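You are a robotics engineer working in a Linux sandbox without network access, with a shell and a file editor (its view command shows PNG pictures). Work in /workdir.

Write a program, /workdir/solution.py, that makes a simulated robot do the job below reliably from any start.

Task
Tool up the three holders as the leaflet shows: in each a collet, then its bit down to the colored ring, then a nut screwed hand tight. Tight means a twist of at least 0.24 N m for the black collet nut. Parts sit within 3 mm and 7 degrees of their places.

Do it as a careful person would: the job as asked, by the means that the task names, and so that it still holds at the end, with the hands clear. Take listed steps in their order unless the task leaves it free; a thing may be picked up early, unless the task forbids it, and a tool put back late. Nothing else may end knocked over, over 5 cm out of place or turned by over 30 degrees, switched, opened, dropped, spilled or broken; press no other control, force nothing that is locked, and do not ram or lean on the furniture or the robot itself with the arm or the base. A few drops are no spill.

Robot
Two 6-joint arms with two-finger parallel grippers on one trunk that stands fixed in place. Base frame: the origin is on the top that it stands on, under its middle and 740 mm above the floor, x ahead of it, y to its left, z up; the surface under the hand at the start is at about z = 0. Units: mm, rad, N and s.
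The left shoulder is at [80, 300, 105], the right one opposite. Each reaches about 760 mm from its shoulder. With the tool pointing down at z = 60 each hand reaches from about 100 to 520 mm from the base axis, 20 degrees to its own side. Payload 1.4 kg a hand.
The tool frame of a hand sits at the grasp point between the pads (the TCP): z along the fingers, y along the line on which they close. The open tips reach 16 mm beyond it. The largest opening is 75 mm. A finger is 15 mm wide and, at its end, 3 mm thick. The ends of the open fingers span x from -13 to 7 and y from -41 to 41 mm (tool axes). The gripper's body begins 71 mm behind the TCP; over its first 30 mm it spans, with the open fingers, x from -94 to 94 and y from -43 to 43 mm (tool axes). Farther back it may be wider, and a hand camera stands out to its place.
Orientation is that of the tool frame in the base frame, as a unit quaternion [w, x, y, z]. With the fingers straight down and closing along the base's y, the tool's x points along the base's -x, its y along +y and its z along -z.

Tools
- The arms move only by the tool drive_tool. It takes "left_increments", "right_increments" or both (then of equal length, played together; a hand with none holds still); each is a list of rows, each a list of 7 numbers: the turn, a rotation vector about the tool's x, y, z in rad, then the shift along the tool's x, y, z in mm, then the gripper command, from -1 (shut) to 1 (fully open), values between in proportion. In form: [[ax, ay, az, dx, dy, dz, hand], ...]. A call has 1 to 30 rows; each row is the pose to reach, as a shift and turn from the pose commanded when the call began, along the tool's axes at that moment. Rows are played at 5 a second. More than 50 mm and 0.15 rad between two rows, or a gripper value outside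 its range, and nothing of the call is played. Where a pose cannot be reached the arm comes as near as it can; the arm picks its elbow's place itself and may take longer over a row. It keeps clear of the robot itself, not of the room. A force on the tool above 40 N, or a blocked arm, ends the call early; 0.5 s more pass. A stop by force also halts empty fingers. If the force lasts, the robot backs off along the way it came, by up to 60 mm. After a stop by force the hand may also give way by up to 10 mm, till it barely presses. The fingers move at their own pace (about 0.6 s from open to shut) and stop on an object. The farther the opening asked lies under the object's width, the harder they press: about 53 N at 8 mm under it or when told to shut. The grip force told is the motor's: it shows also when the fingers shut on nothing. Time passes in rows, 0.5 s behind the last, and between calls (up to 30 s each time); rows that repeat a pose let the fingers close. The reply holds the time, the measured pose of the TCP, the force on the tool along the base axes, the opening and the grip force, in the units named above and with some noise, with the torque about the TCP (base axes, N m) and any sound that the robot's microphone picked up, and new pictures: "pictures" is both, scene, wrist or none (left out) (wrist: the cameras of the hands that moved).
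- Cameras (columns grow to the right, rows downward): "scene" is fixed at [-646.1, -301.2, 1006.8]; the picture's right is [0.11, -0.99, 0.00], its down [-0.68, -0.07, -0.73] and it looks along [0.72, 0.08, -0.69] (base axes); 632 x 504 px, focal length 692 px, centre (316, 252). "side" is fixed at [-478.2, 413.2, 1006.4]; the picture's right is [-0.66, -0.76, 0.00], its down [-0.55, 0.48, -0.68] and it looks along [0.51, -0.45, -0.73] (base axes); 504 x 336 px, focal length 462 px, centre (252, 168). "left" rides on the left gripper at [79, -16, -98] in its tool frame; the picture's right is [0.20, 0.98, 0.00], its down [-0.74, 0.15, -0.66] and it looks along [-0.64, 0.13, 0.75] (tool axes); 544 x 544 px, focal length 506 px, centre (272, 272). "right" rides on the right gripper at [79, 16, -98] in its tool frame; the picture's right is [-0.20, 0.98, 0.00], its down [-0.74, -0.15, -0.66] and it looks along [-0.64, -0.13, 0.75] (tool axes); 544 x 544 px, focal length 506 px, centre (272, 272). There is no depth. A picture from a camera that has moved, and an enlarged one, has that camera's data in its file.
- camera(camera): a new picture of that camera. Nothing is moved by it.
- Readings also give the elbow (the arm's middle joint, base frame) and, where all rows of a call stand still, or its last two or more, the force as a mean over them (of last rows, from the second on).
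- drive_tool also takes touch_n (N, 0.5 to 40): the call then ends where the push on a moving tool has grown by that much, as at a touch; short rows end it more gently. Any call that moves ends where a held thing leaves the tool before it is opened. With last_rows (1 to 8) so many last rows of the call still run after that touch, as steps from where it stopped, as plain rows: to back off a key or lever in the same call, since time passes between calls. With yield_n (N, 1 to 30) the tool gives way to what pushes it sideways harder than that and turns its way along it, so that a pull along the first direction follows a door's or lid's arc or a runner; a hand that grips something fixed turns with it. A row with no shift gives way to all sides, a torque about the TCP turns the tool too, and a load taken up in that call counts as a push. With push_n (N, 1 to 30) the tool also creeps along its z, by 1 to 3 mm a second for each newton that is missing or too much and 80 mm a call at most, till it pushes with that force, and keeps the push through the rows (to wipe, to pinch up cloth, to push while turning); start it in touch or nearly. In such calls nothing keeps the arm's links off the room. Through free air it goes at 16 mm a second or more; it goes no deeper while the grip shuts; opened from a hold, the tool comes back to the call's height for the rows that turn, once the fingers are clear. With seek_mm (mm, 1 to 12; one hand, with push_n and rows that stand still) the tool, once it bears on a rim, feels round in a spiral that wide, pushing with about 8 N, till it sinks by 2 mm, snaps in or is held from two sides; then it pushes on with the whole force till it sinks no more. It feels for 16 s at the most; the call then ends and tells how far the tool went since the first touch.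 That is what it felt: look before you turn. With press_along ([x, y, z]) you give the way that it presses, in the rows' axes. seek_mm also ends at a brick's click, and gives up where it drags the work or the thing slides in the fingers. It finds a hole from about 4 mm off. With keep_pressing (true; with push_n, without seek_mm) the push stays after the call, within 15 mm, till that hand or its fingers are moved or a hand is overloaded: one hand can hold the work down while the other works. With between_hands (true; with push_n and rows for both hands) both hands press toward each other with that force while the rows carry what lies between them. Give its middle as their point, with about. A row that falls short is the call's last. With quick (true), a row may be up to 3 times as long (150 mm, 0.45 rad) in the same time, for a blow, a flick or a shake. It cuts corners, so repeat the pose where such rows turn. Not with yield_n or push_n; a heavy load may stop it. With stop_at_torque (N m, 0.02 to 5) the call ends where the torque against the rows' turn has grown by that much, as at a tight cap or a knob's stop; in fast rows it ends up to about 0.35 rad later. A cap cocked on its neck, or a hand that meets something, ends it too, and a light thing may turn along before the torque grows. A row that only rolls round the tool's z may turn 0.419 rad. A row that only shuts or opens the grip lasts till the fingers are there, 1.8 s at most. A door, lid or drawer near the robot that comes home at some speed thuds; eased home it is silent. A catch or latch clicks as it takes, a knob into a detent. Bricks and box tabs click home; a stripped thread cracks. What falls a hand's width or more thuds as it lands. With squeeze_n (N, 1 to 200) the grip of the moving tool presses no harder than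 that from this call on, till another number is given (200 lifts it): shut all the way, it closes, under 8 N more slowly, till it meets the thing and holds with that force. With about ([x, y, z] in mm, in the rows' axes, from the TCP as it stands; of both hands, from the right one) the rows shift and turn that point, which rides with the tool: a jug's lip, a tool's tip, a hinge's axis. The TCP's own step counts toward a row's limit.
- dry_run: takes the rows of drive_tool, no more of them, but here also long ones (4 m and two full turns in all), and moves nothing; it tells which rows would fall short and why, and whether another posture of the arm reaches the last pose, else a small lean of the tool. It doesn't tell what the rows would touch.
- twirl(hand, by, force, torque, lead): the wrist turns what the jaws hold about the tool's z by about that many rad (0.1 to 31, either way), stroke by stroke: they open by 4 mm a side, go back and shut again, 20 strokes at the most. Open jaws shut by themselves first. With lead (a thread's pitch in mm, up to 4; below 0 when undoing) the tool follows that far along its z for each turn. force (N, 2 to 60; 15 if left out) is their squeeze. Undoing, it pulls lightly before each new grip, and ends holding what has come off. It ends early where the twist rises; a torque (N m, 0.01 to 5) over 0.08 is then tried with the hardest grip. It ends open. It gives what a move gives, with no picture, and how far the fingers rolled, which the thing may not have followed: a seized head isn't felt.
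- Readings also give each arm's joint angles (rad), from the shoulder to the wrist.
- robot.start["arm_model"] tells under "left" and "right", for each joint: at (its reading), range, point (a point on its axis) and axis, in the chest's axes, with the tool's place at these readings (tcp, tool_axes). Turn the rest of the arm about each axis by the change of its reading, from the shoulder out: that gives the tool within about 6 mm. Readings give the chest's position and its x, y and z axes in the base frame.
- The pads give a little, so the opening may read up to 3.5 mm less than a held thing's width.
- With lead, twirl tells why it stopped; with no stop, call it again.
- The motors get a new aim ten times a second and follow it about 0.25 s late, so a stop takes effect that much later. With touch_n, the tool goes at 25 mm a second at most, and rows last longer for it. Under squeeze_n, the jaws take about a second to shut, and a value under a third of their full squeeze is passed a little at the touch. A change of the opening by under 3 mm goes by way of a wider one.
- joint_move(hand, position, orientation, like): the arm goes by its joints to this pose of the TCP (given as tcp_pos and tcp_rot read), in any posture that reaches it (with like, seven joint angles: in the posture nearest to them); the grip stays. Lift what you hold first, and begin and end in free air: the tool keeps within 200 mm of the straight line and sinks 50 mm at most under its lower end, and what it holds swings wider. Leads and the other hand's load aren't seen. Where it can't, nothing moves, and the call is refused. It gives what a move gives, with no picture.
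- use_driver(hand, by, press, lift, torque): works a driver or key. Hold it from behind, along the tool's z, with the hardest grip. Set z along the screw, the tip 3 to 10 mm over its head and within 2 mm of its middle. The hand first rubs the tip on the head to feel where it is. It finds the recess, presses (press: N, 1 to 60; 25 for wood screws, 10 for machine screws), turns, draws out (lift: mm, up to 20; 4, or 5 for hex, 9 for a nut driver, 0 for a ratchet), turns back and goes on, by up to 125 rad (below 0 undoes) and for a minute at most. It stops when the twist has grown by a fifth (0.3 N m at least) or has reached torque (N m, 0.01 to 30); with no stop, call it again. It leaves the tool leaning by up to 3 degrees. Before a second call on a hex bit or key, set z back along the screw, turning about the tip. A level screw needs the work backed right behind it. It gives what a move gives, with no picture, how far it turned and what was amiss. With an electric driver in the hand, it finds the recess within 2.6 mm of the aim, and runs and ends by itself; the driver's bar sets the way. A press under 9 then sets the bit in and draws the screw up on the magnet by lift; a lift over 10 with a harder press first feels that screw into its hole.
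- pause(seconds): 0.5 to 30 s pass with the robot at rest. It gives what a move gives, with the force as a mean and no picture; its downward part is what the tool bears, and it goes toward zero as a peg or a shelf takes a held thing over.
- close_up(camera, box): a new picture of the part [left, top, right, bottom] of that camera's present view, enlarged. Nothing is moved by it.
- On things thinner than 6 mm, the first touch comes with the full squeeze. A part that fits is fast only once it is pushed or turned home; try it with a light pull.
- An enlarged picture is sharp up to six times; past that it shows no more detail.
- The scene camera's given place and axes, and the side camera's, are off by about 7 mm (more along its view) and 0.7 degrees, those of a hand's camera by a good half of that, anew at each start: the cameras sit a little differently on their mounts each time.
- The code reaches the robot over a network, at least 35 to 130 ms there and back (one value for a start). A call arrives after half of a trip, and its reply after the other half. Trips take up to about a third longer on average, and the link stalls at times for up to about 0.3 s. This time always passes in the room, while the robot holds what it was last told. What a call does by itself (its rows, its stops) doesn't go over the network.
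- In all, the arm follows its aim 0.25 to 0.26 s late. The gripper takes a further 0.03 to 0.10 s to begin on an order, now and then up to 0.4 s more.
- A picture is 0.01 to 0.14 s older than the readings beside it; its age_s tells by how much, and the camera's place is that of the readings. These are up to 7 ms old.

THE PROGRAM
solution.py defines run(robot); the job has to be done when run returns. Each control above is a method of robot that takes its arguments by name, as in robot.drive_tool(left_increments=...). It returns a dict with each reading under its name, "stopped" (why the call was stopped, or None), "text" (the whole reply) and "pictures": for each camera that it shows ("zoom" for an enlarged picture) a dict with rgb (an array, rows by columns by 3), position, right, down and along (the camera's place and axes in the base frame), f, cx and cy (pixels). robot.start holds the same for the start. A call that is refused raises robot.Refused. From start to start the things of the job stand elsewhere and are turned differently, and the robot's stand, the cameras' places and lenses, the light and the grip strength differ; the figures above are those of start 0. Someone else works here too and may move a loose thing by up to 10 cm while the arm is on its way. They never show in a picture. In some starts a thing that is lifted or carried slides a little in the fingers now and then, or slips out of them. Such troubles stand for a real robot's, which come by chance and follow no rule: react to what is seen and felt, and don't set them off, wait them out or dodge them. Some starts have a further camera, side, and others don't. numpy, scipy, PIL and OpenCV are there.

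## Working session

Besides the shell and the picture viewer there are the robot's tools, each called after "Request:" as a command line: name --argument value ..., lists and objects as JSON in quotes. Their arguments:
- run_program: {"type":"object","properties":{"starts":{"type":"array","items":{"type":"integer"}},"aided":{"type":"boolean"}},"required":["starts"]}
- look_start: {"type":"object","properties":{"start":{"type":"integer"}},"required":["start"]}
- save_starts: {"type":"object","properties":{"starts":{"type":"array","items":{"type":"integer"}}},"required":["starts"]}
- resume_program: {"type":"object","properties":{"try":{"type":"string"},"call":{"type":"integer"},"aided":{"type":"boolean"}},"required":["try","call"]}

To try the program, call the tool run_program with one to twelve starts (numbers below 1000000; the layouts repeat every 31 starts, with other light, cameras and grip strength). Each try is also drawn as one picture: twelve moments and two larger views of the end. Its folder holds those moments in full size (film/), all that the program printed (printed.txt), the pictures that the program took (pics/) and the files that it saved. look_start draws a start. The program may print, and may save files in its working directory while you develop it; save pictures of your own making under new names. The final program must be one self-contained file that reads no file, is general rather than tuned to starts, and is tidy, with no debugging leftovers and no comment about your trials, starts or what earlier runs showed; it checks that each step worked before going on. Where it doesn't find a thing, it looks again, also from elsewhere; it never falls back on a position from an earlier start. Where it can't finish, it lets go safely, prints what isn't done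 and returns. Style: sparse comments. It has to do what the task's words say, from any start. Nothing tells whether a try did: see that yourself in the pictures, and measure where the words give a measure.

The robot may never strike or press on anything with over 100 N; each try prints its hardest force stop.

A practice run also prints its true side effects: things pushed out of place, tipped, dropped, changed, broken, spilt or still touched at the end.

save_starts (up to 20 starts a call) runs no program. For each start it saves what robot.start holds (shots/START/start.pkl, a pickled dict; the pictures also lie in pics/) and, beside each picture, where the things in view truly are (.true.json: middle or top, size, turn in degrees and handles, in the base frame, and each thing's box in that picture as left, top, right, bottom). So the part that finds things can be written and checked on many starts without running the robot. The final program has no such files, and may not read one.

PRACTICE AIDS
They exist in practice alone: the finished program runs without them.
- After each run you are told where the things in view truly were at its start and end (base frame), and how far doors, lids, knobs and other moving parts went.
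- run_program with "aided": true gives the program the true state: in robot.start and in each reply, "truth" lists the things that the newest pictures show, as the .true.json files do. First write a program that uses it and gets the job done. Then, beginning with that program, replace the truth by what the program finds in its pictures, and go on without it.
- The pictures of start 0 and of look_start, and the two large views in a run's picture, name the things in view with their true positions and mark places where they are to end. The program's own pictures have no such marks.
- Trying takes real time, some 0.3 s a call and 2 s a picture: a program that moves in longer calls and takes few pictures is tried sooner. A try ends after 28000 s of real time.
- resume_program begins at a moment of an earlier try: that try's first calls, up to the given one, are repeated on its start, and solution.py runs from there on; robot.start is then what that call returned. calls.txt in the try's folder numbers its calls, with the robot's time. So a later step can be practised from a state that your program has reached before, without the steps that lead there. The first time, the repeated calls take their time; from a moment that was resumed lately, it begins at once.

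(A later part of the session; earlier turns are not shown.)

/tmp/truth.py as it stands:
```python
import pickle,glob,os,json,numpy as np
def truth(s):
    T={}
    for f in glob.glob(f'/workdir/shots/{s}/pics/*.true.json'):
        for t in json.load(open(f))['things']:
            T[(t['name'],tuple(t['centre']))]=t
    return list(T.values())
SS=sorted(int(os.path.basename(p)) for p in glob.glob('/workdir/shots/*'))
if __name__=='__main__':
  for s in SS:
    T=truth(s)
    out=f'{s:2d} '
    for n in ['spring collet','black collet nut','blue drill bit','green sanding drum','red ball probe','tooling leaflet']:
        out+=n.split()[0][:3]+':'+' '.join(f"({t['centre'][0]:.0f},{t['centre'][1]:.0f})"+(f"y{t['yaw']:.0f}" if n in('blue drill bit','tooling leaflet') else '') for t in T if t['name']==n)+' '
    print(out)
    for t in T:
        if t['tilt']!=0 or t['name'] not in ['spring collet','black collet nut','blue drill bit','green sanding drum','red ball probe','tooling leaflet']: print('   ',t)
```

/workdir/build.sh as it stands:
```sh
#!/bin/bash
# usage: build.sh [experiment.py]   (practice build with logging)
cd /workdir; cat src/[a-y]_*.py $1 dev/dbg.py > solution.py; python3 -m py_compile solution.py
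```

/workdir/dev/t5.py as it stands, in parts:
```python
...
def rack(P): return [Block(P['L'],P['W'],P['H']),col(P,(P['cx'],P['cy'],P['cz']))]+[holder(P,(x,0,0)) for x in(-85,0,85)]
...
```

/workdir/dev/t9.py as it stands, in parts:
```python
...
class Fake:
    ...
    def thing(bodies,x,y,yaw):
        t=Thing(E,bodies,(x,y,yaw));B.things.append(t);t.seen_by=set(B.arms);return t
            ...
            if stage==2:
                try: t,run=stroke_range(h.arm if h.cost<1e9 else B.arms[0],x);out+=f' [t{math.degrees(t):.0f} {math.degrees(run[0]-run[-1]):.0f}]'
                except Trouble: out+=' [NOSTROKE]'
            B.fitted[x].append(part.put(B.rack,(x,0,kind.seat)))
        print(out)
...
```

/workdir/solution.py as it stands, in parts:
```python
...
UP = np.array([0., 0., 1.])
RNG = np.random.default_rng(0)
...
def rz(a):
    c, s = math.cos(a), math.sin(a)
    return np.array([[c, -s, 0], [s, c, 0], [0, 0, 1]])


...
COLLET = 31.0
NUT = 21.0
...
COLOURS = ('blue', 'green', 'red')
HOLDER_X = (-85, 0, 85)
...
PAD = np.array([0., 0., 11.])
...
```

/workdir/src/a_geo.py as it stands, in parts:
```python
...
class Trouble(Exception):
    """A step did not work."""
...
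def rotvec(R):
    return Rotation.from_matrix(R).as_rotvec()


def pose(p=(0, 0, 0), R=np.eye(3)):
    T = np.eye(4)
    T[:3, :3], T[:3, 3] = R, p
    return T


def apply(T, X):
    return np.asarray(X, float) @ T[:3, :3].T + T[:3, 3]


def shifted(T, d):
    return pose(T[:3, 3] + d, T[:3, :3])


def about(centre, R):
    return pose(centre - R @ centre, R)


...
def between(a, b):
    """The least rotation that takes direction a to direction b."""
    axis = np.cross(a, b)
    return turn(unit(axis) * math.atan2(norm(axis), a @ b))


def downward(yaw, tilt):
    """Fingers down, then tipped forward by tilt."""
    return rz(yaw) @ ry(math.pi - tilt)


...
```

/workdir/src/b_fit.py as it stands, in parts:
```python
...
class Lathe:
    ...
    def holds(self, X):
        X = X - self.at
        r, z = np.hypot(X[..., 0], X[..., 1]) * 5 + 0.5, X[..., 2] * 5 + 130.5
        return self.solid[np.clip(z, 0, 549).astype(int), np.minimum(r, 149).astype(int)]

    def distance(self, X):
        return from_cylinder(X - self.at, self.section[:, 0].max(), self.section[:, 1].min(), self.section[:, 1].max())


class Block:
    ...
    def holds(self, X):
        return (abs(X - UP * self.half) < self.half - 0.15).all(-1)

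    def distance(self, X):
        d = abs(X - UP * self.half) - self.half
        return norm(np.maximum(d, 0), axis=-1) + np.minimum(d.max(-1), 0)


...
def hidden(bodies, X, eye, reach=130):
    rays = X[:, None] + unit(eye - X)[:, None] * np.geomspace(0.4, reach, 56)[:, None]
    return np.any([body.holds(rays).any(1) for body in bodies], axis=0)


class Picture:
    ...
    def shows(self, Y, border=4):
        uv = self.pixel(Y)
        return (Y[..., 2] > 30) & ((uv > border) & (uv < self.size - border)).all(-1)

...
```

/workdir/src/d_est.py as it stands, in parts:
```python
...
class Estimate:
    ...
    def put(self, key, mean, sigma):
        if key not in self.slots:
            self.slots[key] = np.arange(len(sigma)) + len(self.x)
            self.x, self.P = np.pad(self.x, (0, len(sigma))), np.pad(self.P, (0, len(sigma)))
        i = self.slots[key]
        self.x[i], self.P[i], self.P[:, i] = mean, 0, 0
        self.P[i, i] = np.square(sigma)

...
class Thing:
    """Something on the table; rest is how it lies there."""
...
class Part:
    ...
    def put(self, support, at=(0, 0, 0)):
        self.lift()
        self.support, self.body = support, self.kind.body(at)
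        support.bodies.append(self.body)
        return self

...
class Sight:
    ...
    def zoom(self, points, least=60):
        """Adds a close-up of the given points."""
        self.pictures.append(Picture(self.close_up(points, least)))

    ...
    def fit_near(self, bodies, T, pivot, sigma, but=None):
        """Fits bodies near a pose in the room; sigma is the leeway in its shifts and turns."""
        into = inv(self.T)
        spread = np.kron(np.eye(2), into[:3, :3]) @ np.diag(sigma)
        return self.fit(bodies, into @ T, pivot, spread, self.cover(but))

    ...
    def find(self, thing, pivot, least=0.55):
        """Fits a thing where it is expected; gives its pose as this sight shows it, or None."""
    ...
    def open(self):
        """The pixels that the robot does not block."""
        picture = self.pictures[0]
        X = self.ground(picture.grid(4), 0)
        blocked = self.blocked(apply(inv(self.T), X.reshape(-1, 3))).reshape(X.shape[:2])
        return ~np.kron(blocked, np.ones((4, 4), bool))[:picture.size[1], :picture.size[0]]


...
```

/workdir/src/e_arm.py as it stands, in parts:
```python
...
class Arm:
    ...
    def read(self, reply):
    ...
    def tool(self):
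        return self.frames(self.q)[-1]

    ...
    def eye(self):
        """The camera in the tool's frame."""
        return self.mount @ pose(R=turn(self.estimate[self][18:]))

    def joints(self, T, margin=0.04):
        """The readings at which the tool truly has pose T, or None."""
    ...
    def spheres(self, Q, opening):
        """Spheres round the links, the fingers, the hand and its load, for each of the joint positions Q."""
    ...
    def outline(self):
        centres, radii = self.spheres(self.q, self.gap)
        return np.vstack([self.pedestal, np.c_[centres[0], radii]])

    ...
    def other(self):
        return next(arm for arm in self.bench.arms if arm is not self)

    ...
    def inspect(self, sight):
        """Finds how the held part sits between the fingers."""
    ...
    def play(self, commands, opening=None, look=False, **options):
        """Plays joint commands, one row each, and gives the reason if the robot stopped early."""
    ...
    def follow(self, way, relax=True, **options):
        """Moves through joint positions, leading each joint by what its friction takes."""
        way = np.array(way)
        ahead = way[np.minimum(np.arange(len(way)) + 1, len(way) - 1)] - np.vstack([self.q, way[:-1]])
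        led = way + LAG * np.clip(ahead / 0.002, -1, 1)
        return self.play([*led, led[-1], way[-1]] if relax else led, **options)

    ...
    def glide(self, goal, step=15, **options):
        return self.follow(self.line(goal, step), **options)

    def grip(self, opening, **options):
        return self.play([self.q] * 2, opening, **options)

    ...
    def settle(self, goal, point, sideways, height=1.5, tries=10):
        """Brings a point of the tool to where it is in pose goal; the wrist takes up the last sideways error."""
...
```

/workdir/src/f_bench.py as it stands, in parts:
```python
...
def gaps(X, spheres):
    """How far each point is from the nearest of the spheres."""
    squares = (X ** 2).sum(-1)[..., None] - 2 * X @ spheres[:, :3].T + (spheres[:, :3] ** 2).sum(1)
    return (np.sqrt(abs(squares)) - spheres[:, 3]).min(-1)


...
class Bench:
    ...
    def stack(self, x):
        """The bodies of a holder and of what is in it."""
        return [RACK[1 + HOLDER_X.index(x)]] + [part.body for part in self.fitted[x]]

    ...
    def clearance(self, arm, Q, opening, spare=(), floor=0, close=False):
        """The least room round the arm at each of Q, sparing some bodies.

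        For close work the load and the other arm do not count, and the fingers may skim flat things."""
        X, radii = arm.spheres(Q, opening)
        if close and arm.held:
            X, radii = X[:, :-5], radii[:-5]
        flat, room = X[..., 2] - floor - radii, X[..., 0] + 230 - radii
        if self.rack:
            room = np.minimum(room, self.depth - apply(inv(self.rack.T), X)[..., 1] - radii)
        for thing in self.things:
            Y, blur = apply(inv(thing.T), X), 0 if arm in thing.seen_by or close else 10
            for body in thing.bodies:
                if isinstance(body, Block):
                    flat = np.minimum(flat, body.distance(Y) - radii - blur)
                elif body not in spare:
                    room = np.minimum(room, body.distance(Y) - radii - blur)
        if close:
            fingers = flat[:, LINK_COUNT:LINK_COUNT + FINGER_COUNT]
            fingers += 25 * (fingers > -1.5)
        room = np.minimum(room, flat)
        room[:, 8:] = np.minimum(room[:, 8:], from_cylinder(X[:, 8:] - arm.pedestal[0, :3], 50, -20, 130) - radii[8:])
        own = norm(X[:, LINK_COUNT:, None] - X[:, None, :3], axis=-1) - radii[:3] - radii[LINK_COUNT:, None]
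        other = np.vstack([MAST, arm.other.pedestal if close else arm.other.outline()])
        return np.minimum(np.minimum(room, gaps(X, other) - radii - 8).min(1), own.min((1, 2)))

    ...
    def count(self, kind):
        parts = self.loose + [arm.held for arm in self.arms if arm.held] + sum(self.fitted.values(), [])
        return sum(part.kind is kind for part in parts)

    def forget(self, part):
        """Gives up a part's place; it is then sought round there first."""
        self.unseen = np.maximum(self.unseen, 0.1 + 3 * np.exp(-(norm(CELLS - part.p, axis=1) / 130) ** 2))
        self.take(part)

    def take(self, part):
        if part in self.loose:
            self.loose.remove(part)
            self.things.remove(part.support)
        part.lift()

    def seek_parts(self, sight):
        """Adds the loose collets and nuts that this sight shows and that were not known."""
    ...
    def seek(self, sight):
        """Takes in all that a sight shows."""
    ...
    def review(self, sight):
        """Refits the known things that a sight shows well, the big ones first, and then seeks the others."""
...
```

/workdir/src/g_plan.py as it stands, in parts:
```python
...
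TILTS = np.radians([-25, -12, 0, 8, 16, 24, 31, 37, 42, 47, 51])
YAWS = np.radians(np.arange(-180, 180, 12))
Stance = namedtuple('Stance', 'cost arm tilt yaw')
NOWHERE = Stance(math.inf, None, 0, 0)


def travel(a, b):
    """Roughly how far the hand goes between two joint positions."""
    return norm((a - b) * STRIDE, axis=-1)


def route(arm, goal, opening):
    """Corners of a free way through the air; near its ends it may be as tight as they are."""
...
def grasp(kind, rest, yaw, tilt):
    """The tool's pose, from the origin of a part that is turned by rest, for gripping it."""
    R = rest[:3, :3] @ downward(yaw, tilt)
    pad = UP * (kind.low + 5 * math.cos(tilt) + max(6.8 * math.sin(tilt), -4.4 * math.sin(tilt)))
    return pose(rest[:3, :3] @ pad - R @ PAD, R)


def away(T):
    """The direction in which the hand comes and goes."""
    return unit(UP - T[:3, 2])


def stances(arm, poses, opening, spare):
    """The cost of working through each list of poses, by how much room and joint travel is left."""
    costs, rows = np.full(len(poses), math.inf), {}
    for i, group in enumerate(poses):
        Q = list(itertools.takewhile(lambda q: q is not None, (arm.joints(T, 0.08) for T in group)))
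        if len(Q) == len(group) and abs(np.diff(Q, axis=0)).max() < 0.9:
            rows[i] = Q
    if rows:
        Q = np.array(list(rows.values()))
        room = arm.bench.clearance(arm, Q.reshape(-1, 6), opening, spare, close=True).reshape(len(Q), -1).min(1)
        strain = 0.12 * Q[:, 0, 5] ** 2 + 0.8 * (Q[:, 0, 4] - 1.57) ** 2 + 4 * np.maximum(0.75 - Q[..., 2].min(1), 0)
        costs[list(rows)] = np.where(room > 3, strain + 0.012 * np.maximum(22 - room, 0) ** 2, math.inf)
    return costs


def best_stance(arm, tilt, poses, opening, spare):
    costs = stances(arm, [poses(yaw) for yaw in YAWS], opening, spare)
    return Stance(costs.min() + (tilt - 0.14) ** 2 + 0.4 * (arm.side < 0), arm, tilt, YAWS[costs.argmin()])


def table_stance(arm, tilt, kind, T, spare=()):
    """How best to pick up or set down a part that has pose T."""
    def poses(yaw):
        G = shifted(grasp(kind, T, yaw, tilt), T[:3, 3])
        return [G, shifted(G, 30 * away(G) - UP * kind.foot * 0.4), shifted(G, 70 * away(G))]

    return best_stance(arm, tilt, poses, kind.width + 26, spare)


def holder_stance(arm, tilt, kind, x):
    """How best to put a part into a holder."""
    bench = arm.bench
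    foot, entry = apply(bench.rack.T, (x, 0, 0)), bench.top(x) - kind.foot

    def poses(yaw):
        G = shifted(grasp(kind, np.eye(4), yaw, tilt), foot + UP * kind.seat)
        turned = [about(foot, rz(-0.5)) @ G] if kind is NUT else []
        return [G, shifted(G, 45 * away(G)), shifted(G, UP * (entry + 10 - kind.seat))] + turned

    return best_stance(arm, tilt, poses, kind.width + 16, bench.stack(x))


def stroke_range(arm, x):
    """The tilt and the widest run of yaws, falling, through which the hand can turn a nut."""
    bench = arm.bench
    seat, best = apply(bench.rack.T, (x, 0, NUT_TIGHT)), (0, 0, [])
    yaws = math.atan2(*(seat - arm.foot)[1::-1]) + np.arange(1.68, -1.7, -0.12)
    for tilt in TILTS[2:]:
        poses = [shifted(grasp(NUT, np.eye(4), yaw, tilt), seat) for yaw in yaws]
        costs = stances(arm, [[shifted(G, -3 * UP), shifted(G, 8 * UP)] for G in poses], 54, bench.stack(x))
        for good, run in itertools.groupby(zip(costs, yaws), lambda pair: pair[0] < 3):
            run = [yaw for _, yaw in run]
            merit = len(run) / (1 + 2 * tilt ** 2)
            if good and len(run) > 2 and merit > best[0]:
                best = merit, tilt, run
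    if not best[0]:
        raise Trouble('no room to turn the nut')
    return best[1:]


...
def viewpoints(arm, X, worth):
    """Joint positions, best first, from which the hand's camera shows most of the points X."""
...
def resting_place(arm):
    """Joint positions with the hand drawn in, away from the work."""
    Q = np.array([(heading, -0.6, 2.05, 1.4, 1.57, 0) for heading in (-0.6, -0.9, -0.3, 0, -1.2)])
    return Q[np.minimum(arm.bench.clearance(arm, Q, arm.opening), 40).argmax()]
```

```bash
cd /workdir && python3 - <<'E'
def sub(f,a,b,n=1):
    s=open(f).read(); assert a in s,(f,a); open(f,'w').write(s.replace(a,b,n))
g='src/g_plan.py'
sub(g,'''def stances(arm, poses, opening, spare):''','''def stances(arm, poses, openings, spare):''')
sub(g,'''        room = arm.bench.clearance(arm, Q.reshape(-1, 6), opening, spare, close=True).reshape(len(Q), -1).min(1)
''','''        room = [arm.bench.clearance(arm, Q.reshape(-1, 6), opening, spare, close=True) for opening in openings]
        room = np.min(room, axis=0).reshape(len(Q), -1).min(1)
''')
sub(g,"0.012 * np.maximum(22 - room, 0) ** 2","0.018 * np.maximum(17 - room, 0) ** 2")
sub(g,'''def best_stance(arm, tilt, poses, opening, spare):
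    costs = stances(arm, [poses(yaw) for yaw in YAWS], opening, spare)''','''def best_stance(arm, tilt, poses, openings, spare):
    costs = stances(arm, [poses(yaw) for yaw in YAWS], openings, spare)''')
sub(g,"kind.width + 26, spare)","(kind.width, kind.width + 26), spare)")
sub(g,"kind.width + 16, bench.stack(x))","(kind.width, kind.width + 16), bench.stack(x))")
sub(g,"for G in poses], 54, bench.stack(x))","for G in poses], (35, 54), bench.stack(x))")
sub(g,'''    """The tilt and the widest run of yaws, falling, through which the hand can turn a nut."""''','''    """How well the hand can turn a nut at best, with which tilt, and through which falling run of yaws."""''')
sub(g,'''    if not best[0]:
        raise Trouble('no room to turn the nut')
    return best[1:]
''','''    return best
''')
sub(g,"pair[0] < 3","pair[0] < 2.2")
sub(g,"arm.opening), 40)","arm.opening), 25)")
sub(g,"NOWHERE = Stance(math.inf, None, 0, 0)\n","")
sub('src/f_bench.py',"0 if arm in thing.seen_by or close else 10","(0 if arm in thing.seen_by or close else 10) + 5 * (thing is self.leaflet)")
sub('dev/t9.py','''                try: t,run=stroke_range(h.arm if h.cost<1e9 else B.arms[0],x);out+=f' [t{math.degrees(t):.0f} {math.degrees(run[0]-run[-1]):.0f}]'
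                except Trouble: out+=' [NOSTROKE]'
''','''                for a in B.arms:
                    m,t,run=stroke_range(a,x)
                    if m: out+=f' [{a.name[0]} t{math.degrees(t):.0f} {math.degrees(run[0]-run[-1]):.0f}]'
''')
E
cd dev && timeout 550 python3 t9.py | grep -v '^[0-9.]*s$' | cut -c1-200 | sed 's/np.float64//g; s/array//g'
```

```text
== 0 depth 438 start room [([86.]), ([0.])] park [((-0.6), ([28.])), ((-0.6), ([28.]))]
 | r t8 y60 c0.0 -> y60 c0.0 | r t31 y144 c0.5 -> y48 c0.2 | r t8 y60 c0.0 -> y24 c0.0
 | r t16 y168 c0.1 -> y60 c0.0 | r t16 y-180 c1.5 -> y48 c0.0 | r t16 y-180 c1.0 -> y24 c0.0
 | r t8 y-12 c0.1 -> y60 c0.0 [r t0 193] [l t0 193] | r t8 y-12 c0.0 -> y48 c0.0 [r t8 193] [l t16 151] | r t16 y-12 c0.0 -> y24 c0.0 [r t0 193] [l t37 124]
== 1 depth 425 start room [([33.]), ([10.])] park [((-0.6), ([28.])), ((-0.6), ([28.]))]
 | r t8 y24 c0.0 -> y24 c0.0 | r t16 y48 c0.0 -> y12 c0.0 | r t16 y72 c0.0 -> y0 c0.0
 | r t16 y168 c0.2 -> y24 c0.0 | r t16 y0 c1.3 -> y12 c0.0 | r t16 y-180 c1.2 -> y0 c0.0
 | r t8 y-24 c0.0 -> y24 c0.0 [r t0 193] [l t31 83] | r t37 y-24 c0.3 -> y12 c0.3 [r t8 193] [l t47 14] | r t16 y-36 c0.0 -> y0 c0.0 [r t8 193]
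== 3 depth 425 start room [([34.]), ([30.])] park [((-0.6), ([28.])), ((-0.6), ([28.]))]
 | r t8 y36 c0.0 -> y36 c0.0 | r t8 y12 c0.0 -> y24 c0.0 | r t16 y48 c0.0 -> y12 c0.0
 | r t16 y168 c0.2 -> y36 c0.0 | r t8 y0 c1.4 -> y24 c0.0 | r t16 y-180 c1.1 -> y12 c0.0
 | r t16 y48 c0.1 -> y36 c0.0 [r t0 193] [l t31 138] | r t16 y0 c0.0 -> y24 c0.0 [r t8 193] [l t42 83] | r t31 y0 c0.2 -> y12 c0.2 [r t0 193]
== 6 depth 456 start room [([70.]), ([25.])] park [((-0.6), ([28.])), ((-0.6), ([28.]))]
 | r t24 y48 c0.1 -> y48 c0.1 | r t8 y36 c0.0 -> y36 c0.0 | r t-12 y12 c1.4 -> y120 c0.5
 | r t16 y168 c0.2 -> y48 c0.0 | r t16 y-180 c1.6 -> y36 c0.0 | r t24 y-180 c1.1 -> y24 c0.1
 | r t8 y12 c0.0 -> y48 c0.0 [r t0 193] [l t8 151] | r t16 y0 c0.0 -> y36 c0.0 [r t8 193] [l t31 110] | r t24 y-24 c0.1 -> y24 c0.1 [r t8 193] [l t47 21]
== 7 depth 425 start room [([66.]), ([37.])] park [((-0.6), ([28.])), ((-0.6), ([28.]))]
 | r t31 y-24 c0.3 -> y24 c0.2 | r t16 y48 c0.0 -> y12 c0.0 | r t16 y84 c0.0 -> y12 c0.0
 | r t16 y168 c0.2 -> y24 c0.0 | r t16 y12 c1.6 -> y12 c0.0 | r t16 y-180 c1.2 -> y12 c0.0
 | r t16 y36 c0.1 -> y24 c0.0 [r t0 193] [l t31 96] | r t16 y-12 c0.0 -> y12 c0.0 [r t8 193] [l t42 28] | r t31 y-12 c0.2 -> y12 c0.2 [r t16 138]
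== 8 depth 436 start room [([67.]), ([9.])] park [((-0.6), ([28.])), ((-0.6), ([28.]))]
 | r t31 y-12 c0.3 -> y24 c0.2 | r t24 y60 c0.1 -> y12 c0.1 | r t31 y72 c0.2 -> y12 c0.2
 | r t16 y168 c0.2 -> y24 c0.0 | r t16 y12 c1.6 -> y12 c0.0 | r t16 y-180 c1.2 -> y12 c0.0
 | r t16 y12 c0.0 -> y24 c0.0 [r t0 193] [l t31 96] | r t37 y36 c0.4 -> y12 c0.3 [r t8 193] [l t42 28] | RELAY [ 762. -541.] none -> r t24 y12 c0.1 [r t16 138]
== 9 depth 427 start room [([67.]), ([25.])] park [((-0.6), ([28.])), ((-0.6), ([28.]))]
 | r t8 y48 c0.0 -> y36 c0.0 | r t8 y36 c0.0 -> y24 c0.0 | r t16 y84 c0.0 -> y12 c0.0
 | r t16 y168 c0.2 -> y36 c0.0 | r t16 y-180 c1.6 -> y24 c0.0 | r t16 y-180 c1.1 -> y12 c0.0
 | r t8 y12 c0.0 -> y36 c0.0 [r t0 193] [l t24 124] | r t31 y48 c0.3 -> y24 c0.2 [r t8 193] [l t42 83] | r t31 y12 c0.2 -> y12 c0.2 [r t8 193]
== 10 depth 425 start room [([37.]), ([-4.])] park [((-0.6), ([28.])), ((-0.6), ([28.]))]
 | r t8 y48 c0.0 -> y48 c0.0 | r t8 y60 c0.0 -> y24 c0.0 | r t0 y84 c1.0 -> y96 c0.2
 | r t16 y168 c0.2 -> y48 c0.0 | r t8 y0 c1.4 -> y24 c0.0 | r t16 y-180 c1.1 -> y12 c0.0
 | r t16 y24 c0.0 -> y48 c0.0 [r t0 193] [l t16 151] | r t8 y0 c0.0 -> y24 c0.0 [r t8 193] [l t31 96] | r t8 y-12 c0.0 -> y12 c0.0 [r t0 193] [l t42 14]
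== 11 depth 425 start room [([34.]), ([28.])] park [((-0.6), ([28.])), ((-0.6), ([28.]))]
 | r t8 y48 c0.0 -> y36 c0.0 | r t8 y60 c0.0 -> y24 c0.0 | r t8 y72 c0.0 -> y12 c0.0
 | r t16 y168 c0.2 -> y36 c0.0 | r t8 y0 c1.4 -> y24 c0.0 | r t16 y-180 c1.1 -> y12 c0.0
 | r t8 y-12 c0.0 -> y36 c0.0 [r t0 193] [l t31 138] | r t24 y-12 c0.1 -> y24 c0.1 [r t8 193] [l t42 83] | r t31 y-12 c0.2 -> y12 c0.2 [r t0 193]
== 12 depth 427 start room [([102.]), ([25.])] park [((-0.6), ([28.])), ((-0.3), ([28.]))]
 | r t24 y84 c0.1 -> y48 c0.1 | r t51 y36 c0.8 -> y36 c0.6 | l t42 y-132 c1.2 -> y-24 c0.8
 | r t24 y24 c0.2 -> y48 c0.1 | r t37 y0 c1.3 -> y36 c0.3 | r t51 y0 c2.4 -> y36 c0.6
 | r t31 y24 c0.2 -> y48 c0.2 [r t24 124] [l t8 151] | r t37 y36 c0.3 -> y36 c0.3 [r t42 110] [l t24 96] | RELAY [ 758. -110.] none -> l t42 y-24 c1.0 [r t42 14] [l t37 48]
== 13 depth 425 start room [([37.]), ([40.])] park [((-0.6), ([28.])), ((-0.6), ([28.]))]
 | r t8 y24 c0.0 -> y48 c0.0 | r t8 y12 c0.0 -> y24 c0.0 | r t8 y48 c0.0 -> y12 c0.0
 | r t16 y168 c0.2 -> y48 c0.0 | r t8 y0 c1.4 -> y24 c0.0 | r t16 y-180 c1.1 -> y12 c0.0
 | r t24 y12 c0.1 -> y48 c0.1 [r t0 193] [l t16 151] | r t8 y-12 c0.0 -> y24 c0.0 [r t8 193] [l t31 96] | r t24 y-24 c0.1 -> y12 c0.1 [r t0 193] [l t42 14]
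== 14 depth 425 start room [([70.]), ([8.])] park [((-0.6), ([28.])), ((-0.6), ([28.]))]
 | r t8 y12 c0.0 -> y48 c0.0 | r t16 y48 c0.0 -> y36 c0.0 | r t8 y72 c0.0 -> y24 c0.0
 | r t16 y168 c0.2 -> y48 c0.0 | r t16 y-180 c1.6 -> y36 c0.0 | r t24 y-180 c1.1 -> y24 c0.1
 | r t8 y-12 c0.0 -> y48 c0.0 [r t0 193] [l t8 151] | r t37 y12 c0.3 -> y24 c0.3 [r t8 193] [l t31 110] | r t31 y0 c0.2 -> y24 c0.2 [r t8 193] [l t47 21]
== 15 depth 437 start room [([68.]), ([25.])] park [((-0.6), ([28.])), ((-0.6), ([28.]))]
 | r t16 y36 c0.0 -> y24 c0.0 | r t24 y48 c0.1 -> y12 c0.1 | r t16 y72 c0.0 -> y12 c0.0
 | r t16 y168 c0.2 -> y24 c0.0 | r t16 y12 c1.6 -> y12 c0.0 | r t16 y-180 c1.2 -> y12 c0.0
 | r t24 y48 c0.2 -> y24 c0.1 [r t0 193] [l t31 96] | r t16 y0 c0.0 -> y12 c0.0 [r t8 193] [l t42 28] | r t24 y-24 c0.1 -> y12 c0.1 [r t16 138]
== 16 depth 425 start room [([102.]), ([36.])] park [((-0.6), ([28.])), ((-0.3), ([28.]))]
 | r t31 y60 c0.2 -> y48 c0.2 | r t37 y72 c0.3 -> y36 c0.3 | r t47 y48 c0.5 -> y36 c0.6
 | r t24 y24 c0.2 -> y48 c0.1 | r t37 y0 c1.3 -> y36 c0.3 | r t51 y0 c2.4 -> y36 c0.6
 | l t24 y-84 c0.7 -> y-36 c0.5 [r t24 124] [l t8 151] | r t37 y24 c0.3 -> y36 c0.3 [r t42 110] [l t31 124] | RELAY [679. -13.] none -> l t42 y-24 c1.0 [r t42 14] [l t37 55]
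== 17 depth 468 start room [([30.]), ([13.])] park [((-0.6), ([28.])), ((-0.6), ([28.]))]
 | r t8 y24 c0.0 -> y48 c0.0 | r t16 y60 c0.1 -> y24 c0.0 | r t16 y72 c0.0 -> y12 c0.0
 | r t16 y168 c0.1 -> y48 c0.0 | r t8 y0 c1.5 -> y24 c0.0 | r t16 y-180 c1.1 -> y12 c0.0
 | r t8 y-12 c0.1 -> y48 c0.0 [r t0 193] [l t24 151] | r t8 y-12 c0.0 -> y24 c0.0 [r t8 193] [l t37 110] | r t8 y-12 c0.0 -> y12 c0.0 [r t0 193]
== 18 depth 425 start room [([67.]), ([51.])] park [((-0.6), ([28.])), ((-0.6), ([28.]))]
 | r t16 y36 c0.0 -> y36 c0.0 | r t8 y24 c0.0 -> y24 c0.0 | r t16 y48 c0.0 -> y12 c0.0
 | r t16 y168 c0.2 -> y36 c0.0 | r t16 y-180 c1.6 -> y24 c0.0 | r t16 y-180 c1.1 -> y12 c0.0
 | r t16 y12 c0.0 -> y36 c0.0 [r t0 193] [l t24 124] | r t16 y-12 c0.0 -> y24 c0.0 [r t8 193] [l t42 83] | RELAY [ 723. -485.] none -> r t16 y12 c0.0 [r t8 193]
== 19 depth 425 start room [([37.]), ([0.])] park [((-0.6), ([28.])), ((-0.6), ([28.]))]
 | r t8 y24 c0.0 -> y48 c0.0 | r t8 y60 c0.0 -> y24 c0.0 | r t8 y120 c0.0 -> y12 c0.0
 | r t16 y168 c0.2 -> y48 c0.0 | r t8 y0 c1.4 -> y24 c0.0 | r t16 y-180 c1.1 -> y12 c0.0
 | r t24 y-12 c0.1 -> y48 c0.1 [r t0 193] [l t16 151] | r t8 y-12 c0.0 -> y24 c0.0 [r t8 193] [l t31 96] | r t42 y-24 c0.4 -> y12 c0.4 [r t0 193] [l t42 14]
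== 20 depth 425 start room [([70.]), ([19.])] park [((-0.6), ([28.])), ((-0.6), ([28.]))]
 | r t16 y24 c0.0 -> y48 c0.0 | r t8 y24 c0.0 -> y36 c0.0 | r t8 y132 c0.0 -> y24 c0.0
 | r t16 y168 c0.2 -> y48 c0.0 | r t16 y-180 c1.6 -> y36 c0.0 | r t24 y-180 c1.1 -> y24 c0.1
 | r t8 y-24 c0.0 -> y48 c0.0 [r t0 193] [l t8 151] | r t24 y0 c0.2 -> y36 c0.1 [r t8 193] [l t31 110] | r t24 y0 c0.1 -> y24 c0.1 [r t8 193] [l t47 21]
== 21 depth 436 start room [([70.]), ([20.])] park [((-0.6), ([28.])), ((-0.6), ([28.]))]
 | r t8 y84 c0.0 -> y48 c0.0 | r t8 y72 c0.0 -> y36 c0.0 | r t37 y36 c0.4 -> y24 c0.3
 | r t16 y168 c0.2 -> y48 c0.0 | r t16 y-180 c1.6 -> y36 c0.0 | r t24 y-180 c1.1 -> y24 c0.1
 | r t24 y-24 c0.2 -> y48 c0.1 [r t0 193] [l t8 151] | r t31 y24 c0.2 -> y36 c0.2 [r t8 193] [l t31 110] | r t16 y-24 c0.0 -> y24 c0.0 [r t8 193] [l t47 21]
== 22 depth 468 start room [([38.]), ([17.])] park [((-0.6), ([28.])), ((-0.6), ([28.]))]
 | r t8 y48 c0.0 -> y36 c0.0 | r t8 y60 c0.0 -> y12 c0.0 | r t8 y84 c0.0 -> y0 c0.0
 | r t16 y168 c0.2 -> y36 c0.0 | r t8 y0 c1.4 -> y12 c0.0 | r t16 y-180 c1.1 -> y0 c0.0
 | r t8 y-12 c0.1 -> y36 c0.0 [r t0 193] [l t31 124] | r t8 y-24 c0.0 -> y12 c0.0 [r t8 193] [l t42 69] | r t24 y-12 c0.1 -> y0 c0.1 [r t0 193]
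== 23 depth 425 start room [([70.]), ([15.])] park [((-0.6), ([28.])), ((-0.6), ([28.]))]
 | r t8 y60 c0.0 -> y48 c0.0 | r t8 y60 c0.0 -> y36 c0.0 | r t31 y48 c0.4 -> y24 c0.2
 | r t16 y168 c0.2 -> y48 c0.0 | r t16 y-180 c1.6 -> y36 c0.0 | r t24 y-180 c1.1 -> y24 c0.1
 | r t8 y24 c0.0 -> y48 c0.0 [r t0 193] [l t8 151] | r t24 y12 c0.4 -> y36 c0.1 [r t8 193] [l t31 110] | r t16 y-24 c0.0 -> y24 c0.0 [r t8 193] [l t47 21]
== 24 depth 436 start room [([67.]), ([25.])] park [((-0.6), ([28.])), ((-0.6), ([28.]))]
 | r t8 y24 c0.0 -> y24 c0.0 | r t8 y24 c0.0 -> y12 c0.0 | r t16 y48 c0.0 -> y12 c0.0
 | r t16 y168 c0.2 -> y24 c0.0 | r t16 y12 c1.6 -> y12 c0.0 | r t16 y-180 c1.2 -> y12 c0.0
 | r t16 y0 c0.2 -> y24 c0.0 [r t0 193] [l t31 96] | r t24 y0 c0.1 -> y12 c0.1 [r t8 193] [l t42 28] | r t24 y-24 c0.1 -> y12 c0.1 [r t16 138]
== 25 depth 425 start room [([38.]), ([29.])] park [((-0.6), ([28.])), ((-0.6), ([28.]))]
 | r t8 y36 c0.0 -> y48 c0.0 | r t8 y48 c0.0 -> y24 c0.0 | r t24 y96 c0.1 -> y12 c0.1
 | r t16 y168 c0.2 -> y48 c0.0 | r t8 y0 c1.4 -> y24 c0.0 | r t16 y-180 c1.1 -> y12 c0.0
 | r t8 y-12 c0.0 -> y48 c0.0 [r t0 193] [l t16 151] | r t24 y-12 c0.1 -> y24 c0.1 [r t8 193] [l t31 96] | r t37 y0 c0.3 -> y12 c0.3 [r t0 193] [l t42 14]
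== 26 depth 470 start room [([105.]), ([-5.])] park [((-0.6), ([28.])), ((-0.6), ([28.]))]
 | r t16 y36 c0.0 -> y36 c0.0 | r t8 y84 c0.1 -> y12 c0.0 | r t8 y48 c0.0 -> y0 c0.0
 | r t16 y168 c0.2 -> y36 c0.0 | r t8 y0 c1.4 -> y12 c0.0 | r t16 y-180 c1.1 -> y0 c0.0
 | r t8 y24 c0.0 -> y36 c0.0 [r t0 193] [l t31 124] | r t16 y-24 c0.0 -> y12 c0.0 [r t8 193] [l t42 69] | r t31 y-12 c0.2 -> y0 c0.2 [r t0 193]
== 27 depth 436 start room [([67.]), ([25.])] park [((-0.6), ([28.])), ((-0.6), ([28.]))]
 | r t8 y0 c0.0 -> y24 c0.0 | r t8 y72 c0.0 -> y12 c0.0 | r t31 y72 c0.2 -> y12 c0.2
 | r t16 y168 c0.2 -> y24 c0.0 | r t16 y12 c1.6 -> y12 c0.0 | r t16 y-180 c1.2 -> y12 c0.0
 | r t16 y-12 c0.0 -> y24 c0.0 [r t0 193] [l t31 96] | r t37 y-12 c0.3 -> y12 c0.3 [r t8 193] [l t42 28] | RELAY [ 774. -319.] none -> r t24 y12 c0.1 [r t16 138]
== 28 depth 425 start room [([36.]), ([28.])] park [((-0.6), ([28.])), ((-0.6), ([28.]))]
 | r t8 y0 c0.0 -> y36 c0.0 | r t8 y84 c0.0 -> y24 c0.0 | r t24 y72 c0.1 -> y12 c0.1
 | r t16 y168 c0.2 -> y36 c0.0 | r t8 y0 c1.4 -> y24 c0.0 | r t16 y-180 c1.1 -> y12 c0.0
 | r t8 y0 c0.0 -> y36 c0.0 [r t0 193] [l t31 138] | r t37 y-12 c0.3 -> y24 c0.3 [r t8 193] [l t42 83] | r t31 y-24 c0.2 -> y12 c0.2 [r t0 193]
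== 29 depth 468 start room [([30.]), ([25.])] park [((-0.6), ([28.])), ((-0.6), ([28.]))]
 | r t31 y36 c1.2 -> y48 c0.2 | r t8 y12 c0.0 -> y24 c0.0 | r t8 y48 c0.0 -> y12 c0.0
 | r t16 y168 c0.1 -> y48 c0.0 | r t8 y0 c1.5 -> y24 c0.0 | r t16 y-180 c1.1 -> y12 c0.0
 | r t8 y0 c0.0 -> y48 c0.0 [r t0 193] [l t24 151] | r t8 y-36 c0.0 -> y24 c0.0 [r t8 193] [l t37 110] | r t42 y-12 c0.6 -> y12 c0.4 [r t0 193]
== 30 depth 469 start room [([29.]), ([-13.])] park [((-0.6), ([28.])), ((-0.6), ([28.]))]
 | r t8 y48 c0.0 -> y48 c0.0 | r t8 y0 c0.0 -> y24 c0.0 | r t24 y72 c0.1 -> y12 c0.1
 | r t16 y168 c0.1 -> y48 c0.0 | r t8 y0 c1.5 -> y24 c0.0 | r t16 y-180 c1.1 -> y12 c0.0
 | r t16 y48 c0.1 -> y48 c0.0 [r t0 193] [l t24 151] | r t8 y0 c0.0 -> y24 c0.0 [r t8 193] [l t37 110] | r t8 y-12 c0.0 -> y12 c0.0 [r t0 193]
== 33 depth 436 start room [([68.]), ([25.])] park [((-0.6), ([28.])), ((-0.6), ([28.]))]
 | r t16 y24 c0.1 -> y36 c0.0 | r t8 y24 c0.0 -> y24 c0.0 | r t24 y36 c0.1 -> y12 c0.1
 | r t16 y168 c0.2 -> y36 c0.0 | r t16 y-180 c1.6 -> y24 c0.0 | r t16 y-180 c1.1 -> y12 c0.0
 | r t24 y72 c0.8 -> y36 c0.1 [r t0 193] [l t24 124] | r t16 y12 c0.0 -> y24 c0.0 [r t8 193] [l t42 83] | r t16 y-12 c0.0 -> y12 c0.0 [r t8 193]
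== 35 depth 440 start room [([70.]), ([-16.])] park [((-0.6), ([28.])), ((-0.6), ([28.]))]
 | r t8 y36 c0.0 -> y48 c0.0 | r t8 y72 c0.0 -> y36 c0.0 | r t8 y84 c0.0 -> y24 c0.0
 | r t16 y168 c0.2 -> y48 c0.0 | r t16 y-180 c1.6 -> y36 c0.0 | r t24 y-180 c1.1 -> y24 c0.1
 | r t8 y0 c0.0 -> y48 c0.0 [r t0 193] [l t8 151] | r t24 y24 c0.1 -> y36 c0.1 [r t8 193] [l t31 110] | r t16 y-24 c0.0 -> y24 c0.0 [r t8 193] [l t47 21]
```

```bash
cd /workdir && python3 - <<'E'
def sub(f,a,b,n=1):
    s=open(f).read(); assert a in s,(f,a); open(f,'w').write(s.replace(a,b,n))
g='src/g_plan.py'
sub(g,"(kind.width, kind.width + 26), spare)","(kind.width, wide(kind)), spare)")
sub(g,'''def stances(''','''def wide(kind):
    """How far the fingers open to pick a part up."""
    return min(kind.width * 2.6, 62)


def stances(''')
E
cat > src/h_job.py <<'E'


# ---------------------------------------------------------------- the job

def done(stop):
    if stop:
        raise Trouble(stop)


class Job(Bench):

    def move(self, arm, goal, opening=None, look=True):
        """Takes an arm through the air to joint positions."""
        if goal is None:
            raise Trouble('a pose is out of reach')
        corners = route(arm, goal, max(arm.opening, opening or 0, arm.gap))
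        way = [q for a, b in zip(corners, corners[1:]) for q in [*np.linspace(a, b, 2 + int(travel(a, b) / 32))[1:], b]]
        done(arm.follow(way, opening=opening, look=look))

    def park(self, arm):
        self.move(arm, resting_place(arm), look=False)
        arm.at_work = False

    def go(self, arm, goal, opening=None, look=True):
        """Like move, with the other arm out of the way first."""
        if goal is not None:
            X, radii = arm.spheres(np.linspace(arm.q, goal, 12), 75)
            if arm.other.at_work or (gaps(X, arm.other.outline()[3:]) - radii).min() < 60 and abs(arm.other.q[1] + 0.6) > 0.1:
                self.park(arm.other)
        arm.at_work = True
        self.move(arm, goal, opening, look)

    def look_at(self, arms, X, worth):
        """Takes a hand to where its camera shows most of some points, and takes in what it shows."""
        for _, arm, q in sorted((view for arm in arms for view in viewpoints(arm, X, worth * (1 if arm.side > 0 else 0.4))),
                                key=lambda view: -view[0]):
            try:
                self.go(arm, q, 75)
            except Trouble:
                continue
            return self.review(arm.sight())

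    def search(self, found, views=10):
        """Looks from one place after another until found() holds."""
        for view in range(views):
            if view % 3 == 1 and not found():
                for camera in self.cameras:
                    self.review(camera.sight())
            if found():
                break
            worth = self.unseen * np.exp(-(norm(CELLS - (self.rack.T[:3, 3] if self.rack else (350, 0, 0)), axis=1) / 420) ** 2)
            worth *= apply(inv(self.leaflet.T), CELLS)[:, 1] < 0
            likely = np.argsort(-worth)[:450]
            self.look_at(self.arms if view > 3 else self.arms[:1], CELLS[likely], worth[likely])
        return found()

    def acquaint(self, arm):
        """Shows an arm the rack, which tells how far off its readings are."""
        for view in range(4):
            if arm in self.rack.seen_by and (self.order or view == 3):
                return
            X = apply(self.rack.T, [(x + dx, y, z) for x in HOLDER_X for dx in (-25, 25) for y, z in ((-45, 15), (0, 85))])
            self.look_at([arm], X, RNG.uniform(0.5, 1, len(X)))
        if arm not in self.rack.seen_by:
            raise Trouble('the hand does not see the rack')

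    def plan(self, parts, x):
        """The best part to take to a holder, how to pick it up, and how and where to put it down."""
        kind, ways = parts[0].kind, list(itertools.product(self.arms, TILTS))
        into = [holder_stance(arm, tilt, kind, x) for arm, tilt in ways]
        outs = {part: [table_stance(arm, tilt, kind, part.T, [part.body]) for arm, tilt in ways] for part in parts}
        plans = [(a.cost + b.cost, part, a, b, None) for part in parts for a, b in zip(outs[part], into)]
        if min(plan[0] for plan in plans) > 3.5 and kind.foot == 0:
            for spot in self.spots(10):
                there = [table_stance(arm, tilt, kind, pose(spot)) for arm, tilt in ways]
                onward = 2.5 + min(a.cost + b.cost for a, b in zip(there, into))
                plans += [(a.cost + b.cost + onward, part, a, b, spot) for part in parts for a, b in zip(outs[part], there)]
        return min(plans, key=lambda plan: plan[0])

    def spots(self, count):
        """Free places on the table."""
        X = CELLS[self.bare & (norm(CELLS - self.rack.T[:3, 3], axis=1) < 330)]
        X = X[norm(X[:, None] - CELLS[~self.bare], axis=2).min(1) > 40]
        for thing in self.things:
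            for body in thing.bodies:
                X = X[body.distance(apply(inv(thing.T), X)) > 55]
        return RNG.permutation(X)[:count] * (1, 1, 0)

    def locate(self, sight, part):
        """Where a part's origin is as a sight shows it."""
        T = sight.find(part.support, part.body.at + part.middle)
        if T is None:
            if part in self.loose:
                self.forget(part)
            self.seek(sight)
            raise Trouble(f'the {part.kind.name} is not where it was')
        return apply(T, part.body.at + part.middle) - part.T[:3, :3] @ part.middle

    def pick(self, part, stance):
        arm, kind = stance.arm, part.kind
        hold, rest = grasp(kind, part.T, stance.yaw, stance.tilt), part.T[:3, :3]
        self.go(arm, arm.joints(shifted(hold, part.T[:3, 3] + 70 * away(hold))), wide(kind))
        sight = arm.sight()
        self.seek_parts(sight)
        at = self.locate(sight, part)
        done(arm.glide(shifted(hold, at + 28 * away(hold)), look=True))
        at = self.locate(arm.sight(), part)
        arm.settle(shifted(hold, at + 28 * away(hold)), PAD, 2, 4)
        done(arm.glide(shifted(hold, at), 6))
        arm.settle(shifted(hold, at), PAD, 1, 1.2)
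        part.in_hand = inv(arm.tool) @ pose(at, rest)
        part.in_hand[1, 3] = 0
        done(arm.grip(0))
        if not -4.5 < arm.gap - kind.width < 2.5:
            arm.grip(wide(kind))
            arm.glide(shifted(hold, at + 70 * away(hold)))
            raise Trouble(f'the fingers missed the {kind.name}')
        self.take(part)
        arm.held = part
        done(arm.glide(shifted(arm.tool, UP * (6 - 1.1 * kind.foot)), 4, relax=False))
        done(arm.glide(shifted(arm.tool, 60 * away(hold))))

    def upright(self, arm, yaw, tilt, point, target):
        """The tool's pose at which the held part is upright and a point of its axis is at a target."""
        R, in_hand = downward(yaw, tilt), arm.held.in_hand
        R = between(R @ in_hand[:3, 2], UP) @ R
        return pose(target - R @ apply(in_hand, UP * point), R)

    def aim(self, sight, x):
        """The foot of a holder's axis, as a sight shows the holder and what is in it."""
        height = min(self.top(x), 100)
        T = sight.find(self.rack, (x, 0, height - 10), 0.45)
        if T is None:
            raise Trouble('the rack does not show')
        fit = sight.fit_near(self.stack(x)[-2:], T, (x, 0, height), (0.7, 0.7, 0.7, 0.003, 0.003, 0.003), self.rack)
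        return apply(sight.T @ fit.T if fit.score > 0.5 and fit.count > 60 else T, (x, 0, height)) - UP * height

    def insert(self, stance, x):
        """Lowers the held part into a holder, and gives the foot of that holder's axis."""
        arm, kind, top = stance.arm, stance.arm.held.kind, self.top(x)
        foot, entry = apply(self.rack.T, (x, 0, 0)), top - kind.lead

        def at(height):
            return self.upright(arm, stance.yaw, stance.tilt, kind.lead, foot + UP * (height + kind.lead))

        def lead():
            return apply(arm.held.in_hand, UP * kind.lead)

        def height():
            return (apply(arm.tool, lead()) - foot)[2] - kind.lead

        hovers = (arm.joints(at(top - kind.foot + extra)) for extra in (20, 15, 10, 7))
        self.go(arm, next((q for q in hovers if q is not None), None))
        for attempt in range(10):
            sight = arm.sight()
            sight.zoom([foot + UP * 62, apply(arm.tool @ arm.held.in_hand, UP * kind.top) + UP * 8], 70)
            arm.inspect(sight)
            foot = self.aim(sight, x)
            miss = apply(arm.tool, lead()) - foot - UP * (top + 3)
            if abs(miss[2]) > 3:
                done(arm.glide(at(entry + 3), 5))
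            if norm(miss[:2]) > 3 * kind.play or abs(miss[2]) > 3:
                arm.settle(at(entry + 3), lead(), kind.play)
                continue
            arm.settle(at(entry + 3), lead(), kind.play)
            done(arm.glide(at(entry - 8), 2))
            if height() < entry - 3.5:
                done(arm.glide(at(kind.seat - 4), 3))
                if height() < kind.seat + 3.5:
                    return foot
            done(arm.glide(at(entry + 3), 3))
        raise Trouble(f'the {kind.name} does not go in')

    def release(self, arm, support, at):
        part, opening = arm.held, arm.held.kind.width + 16
        arm.held = None
        part.put(support, at)
        done(arm.grip(opening))
        done(arm.glide(shifted(arm.tool, 45 * away(arm.tool)), 8, look=True))
        return part

    def set_down(self, stance, spot):
        arm, kind = stance.arm, stance.arm.held.kind
        at = partial(self.upright, arm, stance.yaw, stance.tilt, 0)
        self.go(arm, arm.joints(at(spot + UP * 40)))
        sight = arm.sight()
        arm.inspect(sight)
        done(arm.glide(at(spot + UP * 8), 8))
        done(arm.glide(at(spot - UP * 4), 2))
        support = Thing(self.estimate, [], (*apply(arm.tool, arm.held.in_hand[:3, 3])[:2], 0))
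        self.estimate.put(support, self.estimate[support], (4, 4, 0.01))
        self.things.append(support)
        self.loose.append(arm.held)
        self.locate(arm.sight() if self.release(arm, support, (0, 0, 0)) else None, self.loose[-1])

    def measure(self, arm, x):
        """How far above its place the uppermost part in a holder sits."""
        part, sight = self.fitted[x][-1], arm.sight()
        sight.zoom(apply(self.rack.T, [(x, 0, 50), (x, 0, self.top(x) + 8)]), 70)
        pivot = part.body.at + UP * min(part.kind.top, 21 if part.kind.foot else 31)
        T = sight.find(self.rack, (x, 0, 60), 0.4)
        if T is None:
            raise Trouble('the rack does not show')
        into = np.kron(np.eye(2), inv(sight.T)[:3, :3])
        others = [body for body in self.rack.bodies if body is not part.body]

        def covered(Y):
            X = apply(sight.T, Y)
            return sight.covered(X, self.rack) | hidden(others, apply(inv(T), X), apply(inv(T), sight.T[:3, 3]))

        fit = sight.fit([part.body], inv(sight.T) @ T, pivot, into @ np.diag([0.4, 0.4, 4, 0.01, 0.01, 0.001]), covered)
        return (apply(inv(T) @ sight.T @ fit.T, pivot) - pivot)[2] if fit.score > 0.45 else None

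    def stroke(self, arm, poses):
        """Turns the held nut through some poses; gives the angle turned, and whether the nut is tight."""
        start = arm.tool

        def turned():
            return -rotvec(arm.tool[:3, :3] @ start[:3, :3].T)[2] % (2 * math.pi)

        Q = list(itertools.takewhile(lambda q: q is not None, (arm.joints(T, 0.02) for T in poses)))
        stop = arm.follow(Q, relax=False, stop_at_torque=0.4)
        print('   stroke', len(Q), 'turned', turned(), 'M', arm.moment, 'F', arm.force, stop)
        if stop and 'torque' in stop:
            here, axis = arm.tool, apply(arm.tool, PAD)
            for lead in np.arange(0.08, 0.6, 0.06):
                q = arm.joints(about(axis, rz(-lead)) @ here, 0.01)
                if q is None:
                    break
                done(arm.play([q] * 3))
                print('   push', lead, turned(), arm.moment, arm.force)
                if arm.moment[2] > 0.8:
                    return turned(), True
        else:
            done(stop)
        return turned(), False

    def screw(self, x, arm, turned):
        """Turns a nut stroke by stroke till it is tight."""
        ranges = {hand: stroke_range(hand, x) for hand in self.arms}
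        arm = max(self.arms, key=lambda hand: ranges[hand][0] * (2 if hand is arm else 1))
        merit, tilt, yaws = ranges[arm]
        if not merit:
            raise Trouble('there is no room to turn the nut')
        self.acquaint(arm)
        nut, foot = self.fitted[x][-1], apply(self.rack.T, (x, 0, 0))

        def at(yaw, sunk=0.):
            return shifted(grasp(NUT, np.eye(4), yaw, tilt), foot + UP * (max(NUT_TIGHT, NUT.seat - PITCH * turned / 6.28) - sunk))

        self.go(arm, arm.joints(shifted(at(yaws[0]), 35 * away(at(yaws[0])))), 54)
        foot = self.aim(arm.sight(), x)
        done(arm.glide(at(yaws[0]), 6))
        while turned < 7 * 6.28:
            arm.settle(at(yaws[0]), PAD, 2, 2.5, 4)
            done(arm.grip(0))
            if not -4.5 < arm.gap - NUT.width < 2.5:
                raise Trouble('the fingers missed the nut')
            angle, tight = self.stroke(arm, [at(yaw, 2) for yaw in yaws[1:]])
            turned += angle if angle < 6 else 0
            done(arm.grip(54))
            if tight:
                break
            done(arm.follow([arm.joints(at(yaw), -0.02) for yaw in yaws[::-1] if yaw > yaws[0] - angle - 0.01]))
        print('turns', turned / 6.28)
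        done(arm.glide(shifted(arm.tool, 45 * away(arm.tool)), 8, look=True))
        nut.put(self.rack, (x, 0, NUT_TIGHT))
        print('nut height', self.measure(arm, x))

    def bring(self, kind, x):
        """One try at putting a part into a holder; it may get only as far as a better place on the table."""
        if kind.foot:
            parts = [self.bits[kind.name.split()[0]]]
        else:
            self.search(lambda: self.count(kind) >= 3, 4)
            self.search(lambda: any(part.kind is kind for part in self.loose))
            parts = [part for part in self.loose if part.kind is kind]
        if not parts:
            raise Trouble(f'no {kind.name} is to be found')
        cost, part, out, into, spot = self.plan(parts, x)
        print('PLAN', kind.name, x, cost, part.p, out[1].name, np.degrees([out.tilt, out.yaw, into.yaw]), spot)
        if cost == math.inf:
            raise Trouble(f'the {kind.name} is out of reach')
        arm = out.arm
        self.acquaint(arm)
        self.pick(part, out)
        if spot is not None:
            return self.set_down(into, spot)
        foot = self.insert(into, x)
        turned = 0
        if kind is NUT:
            turned, _ = self.stroke(arm, [self.upright(arm, into.yaw - angle, into.tilt, 0, foot + UP * (NUT.seat - 3))
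                                          for angle in np.arange(0.12, 1.3 if into.tilt < 0.3 else 0.55, 0.12)])
        self.fitted[x].append(part)
        self.release(arm, self.rack, (x, 0, kind.seat))
        print('height', self.measure(arm, x))
        if kind is NUT:
            self.screw(x, arm, turned)

    def work(self):
        for camera in self.cameras:
            self.seek(camera.sight(self.robot.start['pictures'][camera.name]))
        for arm in self.arms:
            self.review(arm.sight())
        if not self.leaflet:
            raise Trouble('the leaflet does not stand clear of the work')
        if not self.search(lambda: self.rack):
            raise Trouble('the rack is not to be found')
        self.acquaint(self.arms[0])
        if not self.search(lambda: self.stand):
            raise Trouble('the bits are not to be found')
        self.search(lambda: self.count(COLLET) + self.count(NUT) >= 6, 5)
        print('ORDER', self.order, self.patches, [(part.kind.name, part.p) for part in self.loose])
        for stage in range(3):
            for x, colour in zip(HOLDER_X, self.order or COLOURS):
                for attempt in range(5):
                    try:
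                        self.bring((COLLET, BITS[colour], NUT)[stage], x)
                    except Trouble as trouble:
                        print('TROUBLE', trouble)
                        if any(arm.held for arm in self.arms):
                            raise
                    if len(self.fitted[x]) > stage:
                        break
                else:
                    raise Trouble('too many tries')
        for arm in self.arms:
            if arm.at_work:
                self.park(arm)


def run(robot):
    Job(robot).work()
E
cat >> dev/dbg.py <<'E'

_depth = [0]
def _trace(cls, name):
    f = getattr(cls, name)
    def g(self, *a, **k):
        r = self.robot
        print('  ' * _depth[0] + f'> {name} call {r.n} t {r.t:.0f}'); _depth[0] += 1
        try: return f(self, *a, **k)
        finally: _depth[0] -= 1
    setattr(cls, name, g)
for _n in 'park look_at acquaint pick insert release set_down measure screw'.split(): _trace(Job, _n)
_settle = Arm.settle
def _logged_settle(self, goal, point, *a, **k):
    n = self.robot.n; m0 = apply(self.tool, point) - apply(goal, point); ok = _settle(self, goal, point, *a, **k)
    print('      settle', ok, self.robot.n - n, m0, '->', apply(self.tool, point) - apply(goal, point)); return ok
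Arm.settle = _logged_settle
_glide = Arm.glide
def _logged_glide(self, goal, *a, **k):
    r = _glide(self, goal, *a, **k); print('      glide', self.robot.n, goal[:3, 3], 'err', self.tool[:3, 3] - goal[:3, 3], 'F', self.force, 'gap', self.gap); return r
Arm.glide = _logged_glide
_inspect = Arm.inspect
def _logged_inspect(self, sight):
    _inspect(self, sight); H = self.held.in_hand; print('      in hand', apply(H, UP * (self.held.kind.low + 5)), 'axis', H[:3, 2])
Arm.inspect = _logged_inspect
E
./build.sh && grep -n "def sight" -A3 src/e_arm.py | head
```

```text
97:    def sight(self):
98-        shots = self.reply.get('pictures') or {}
99-        shot = shots[self.name] if self.name in shots else self.robot.camera(camera=self.name)['pictures'][self.name]
100-        q, gap, eye, held = self.q, self.gap, self.eye, self.held
```

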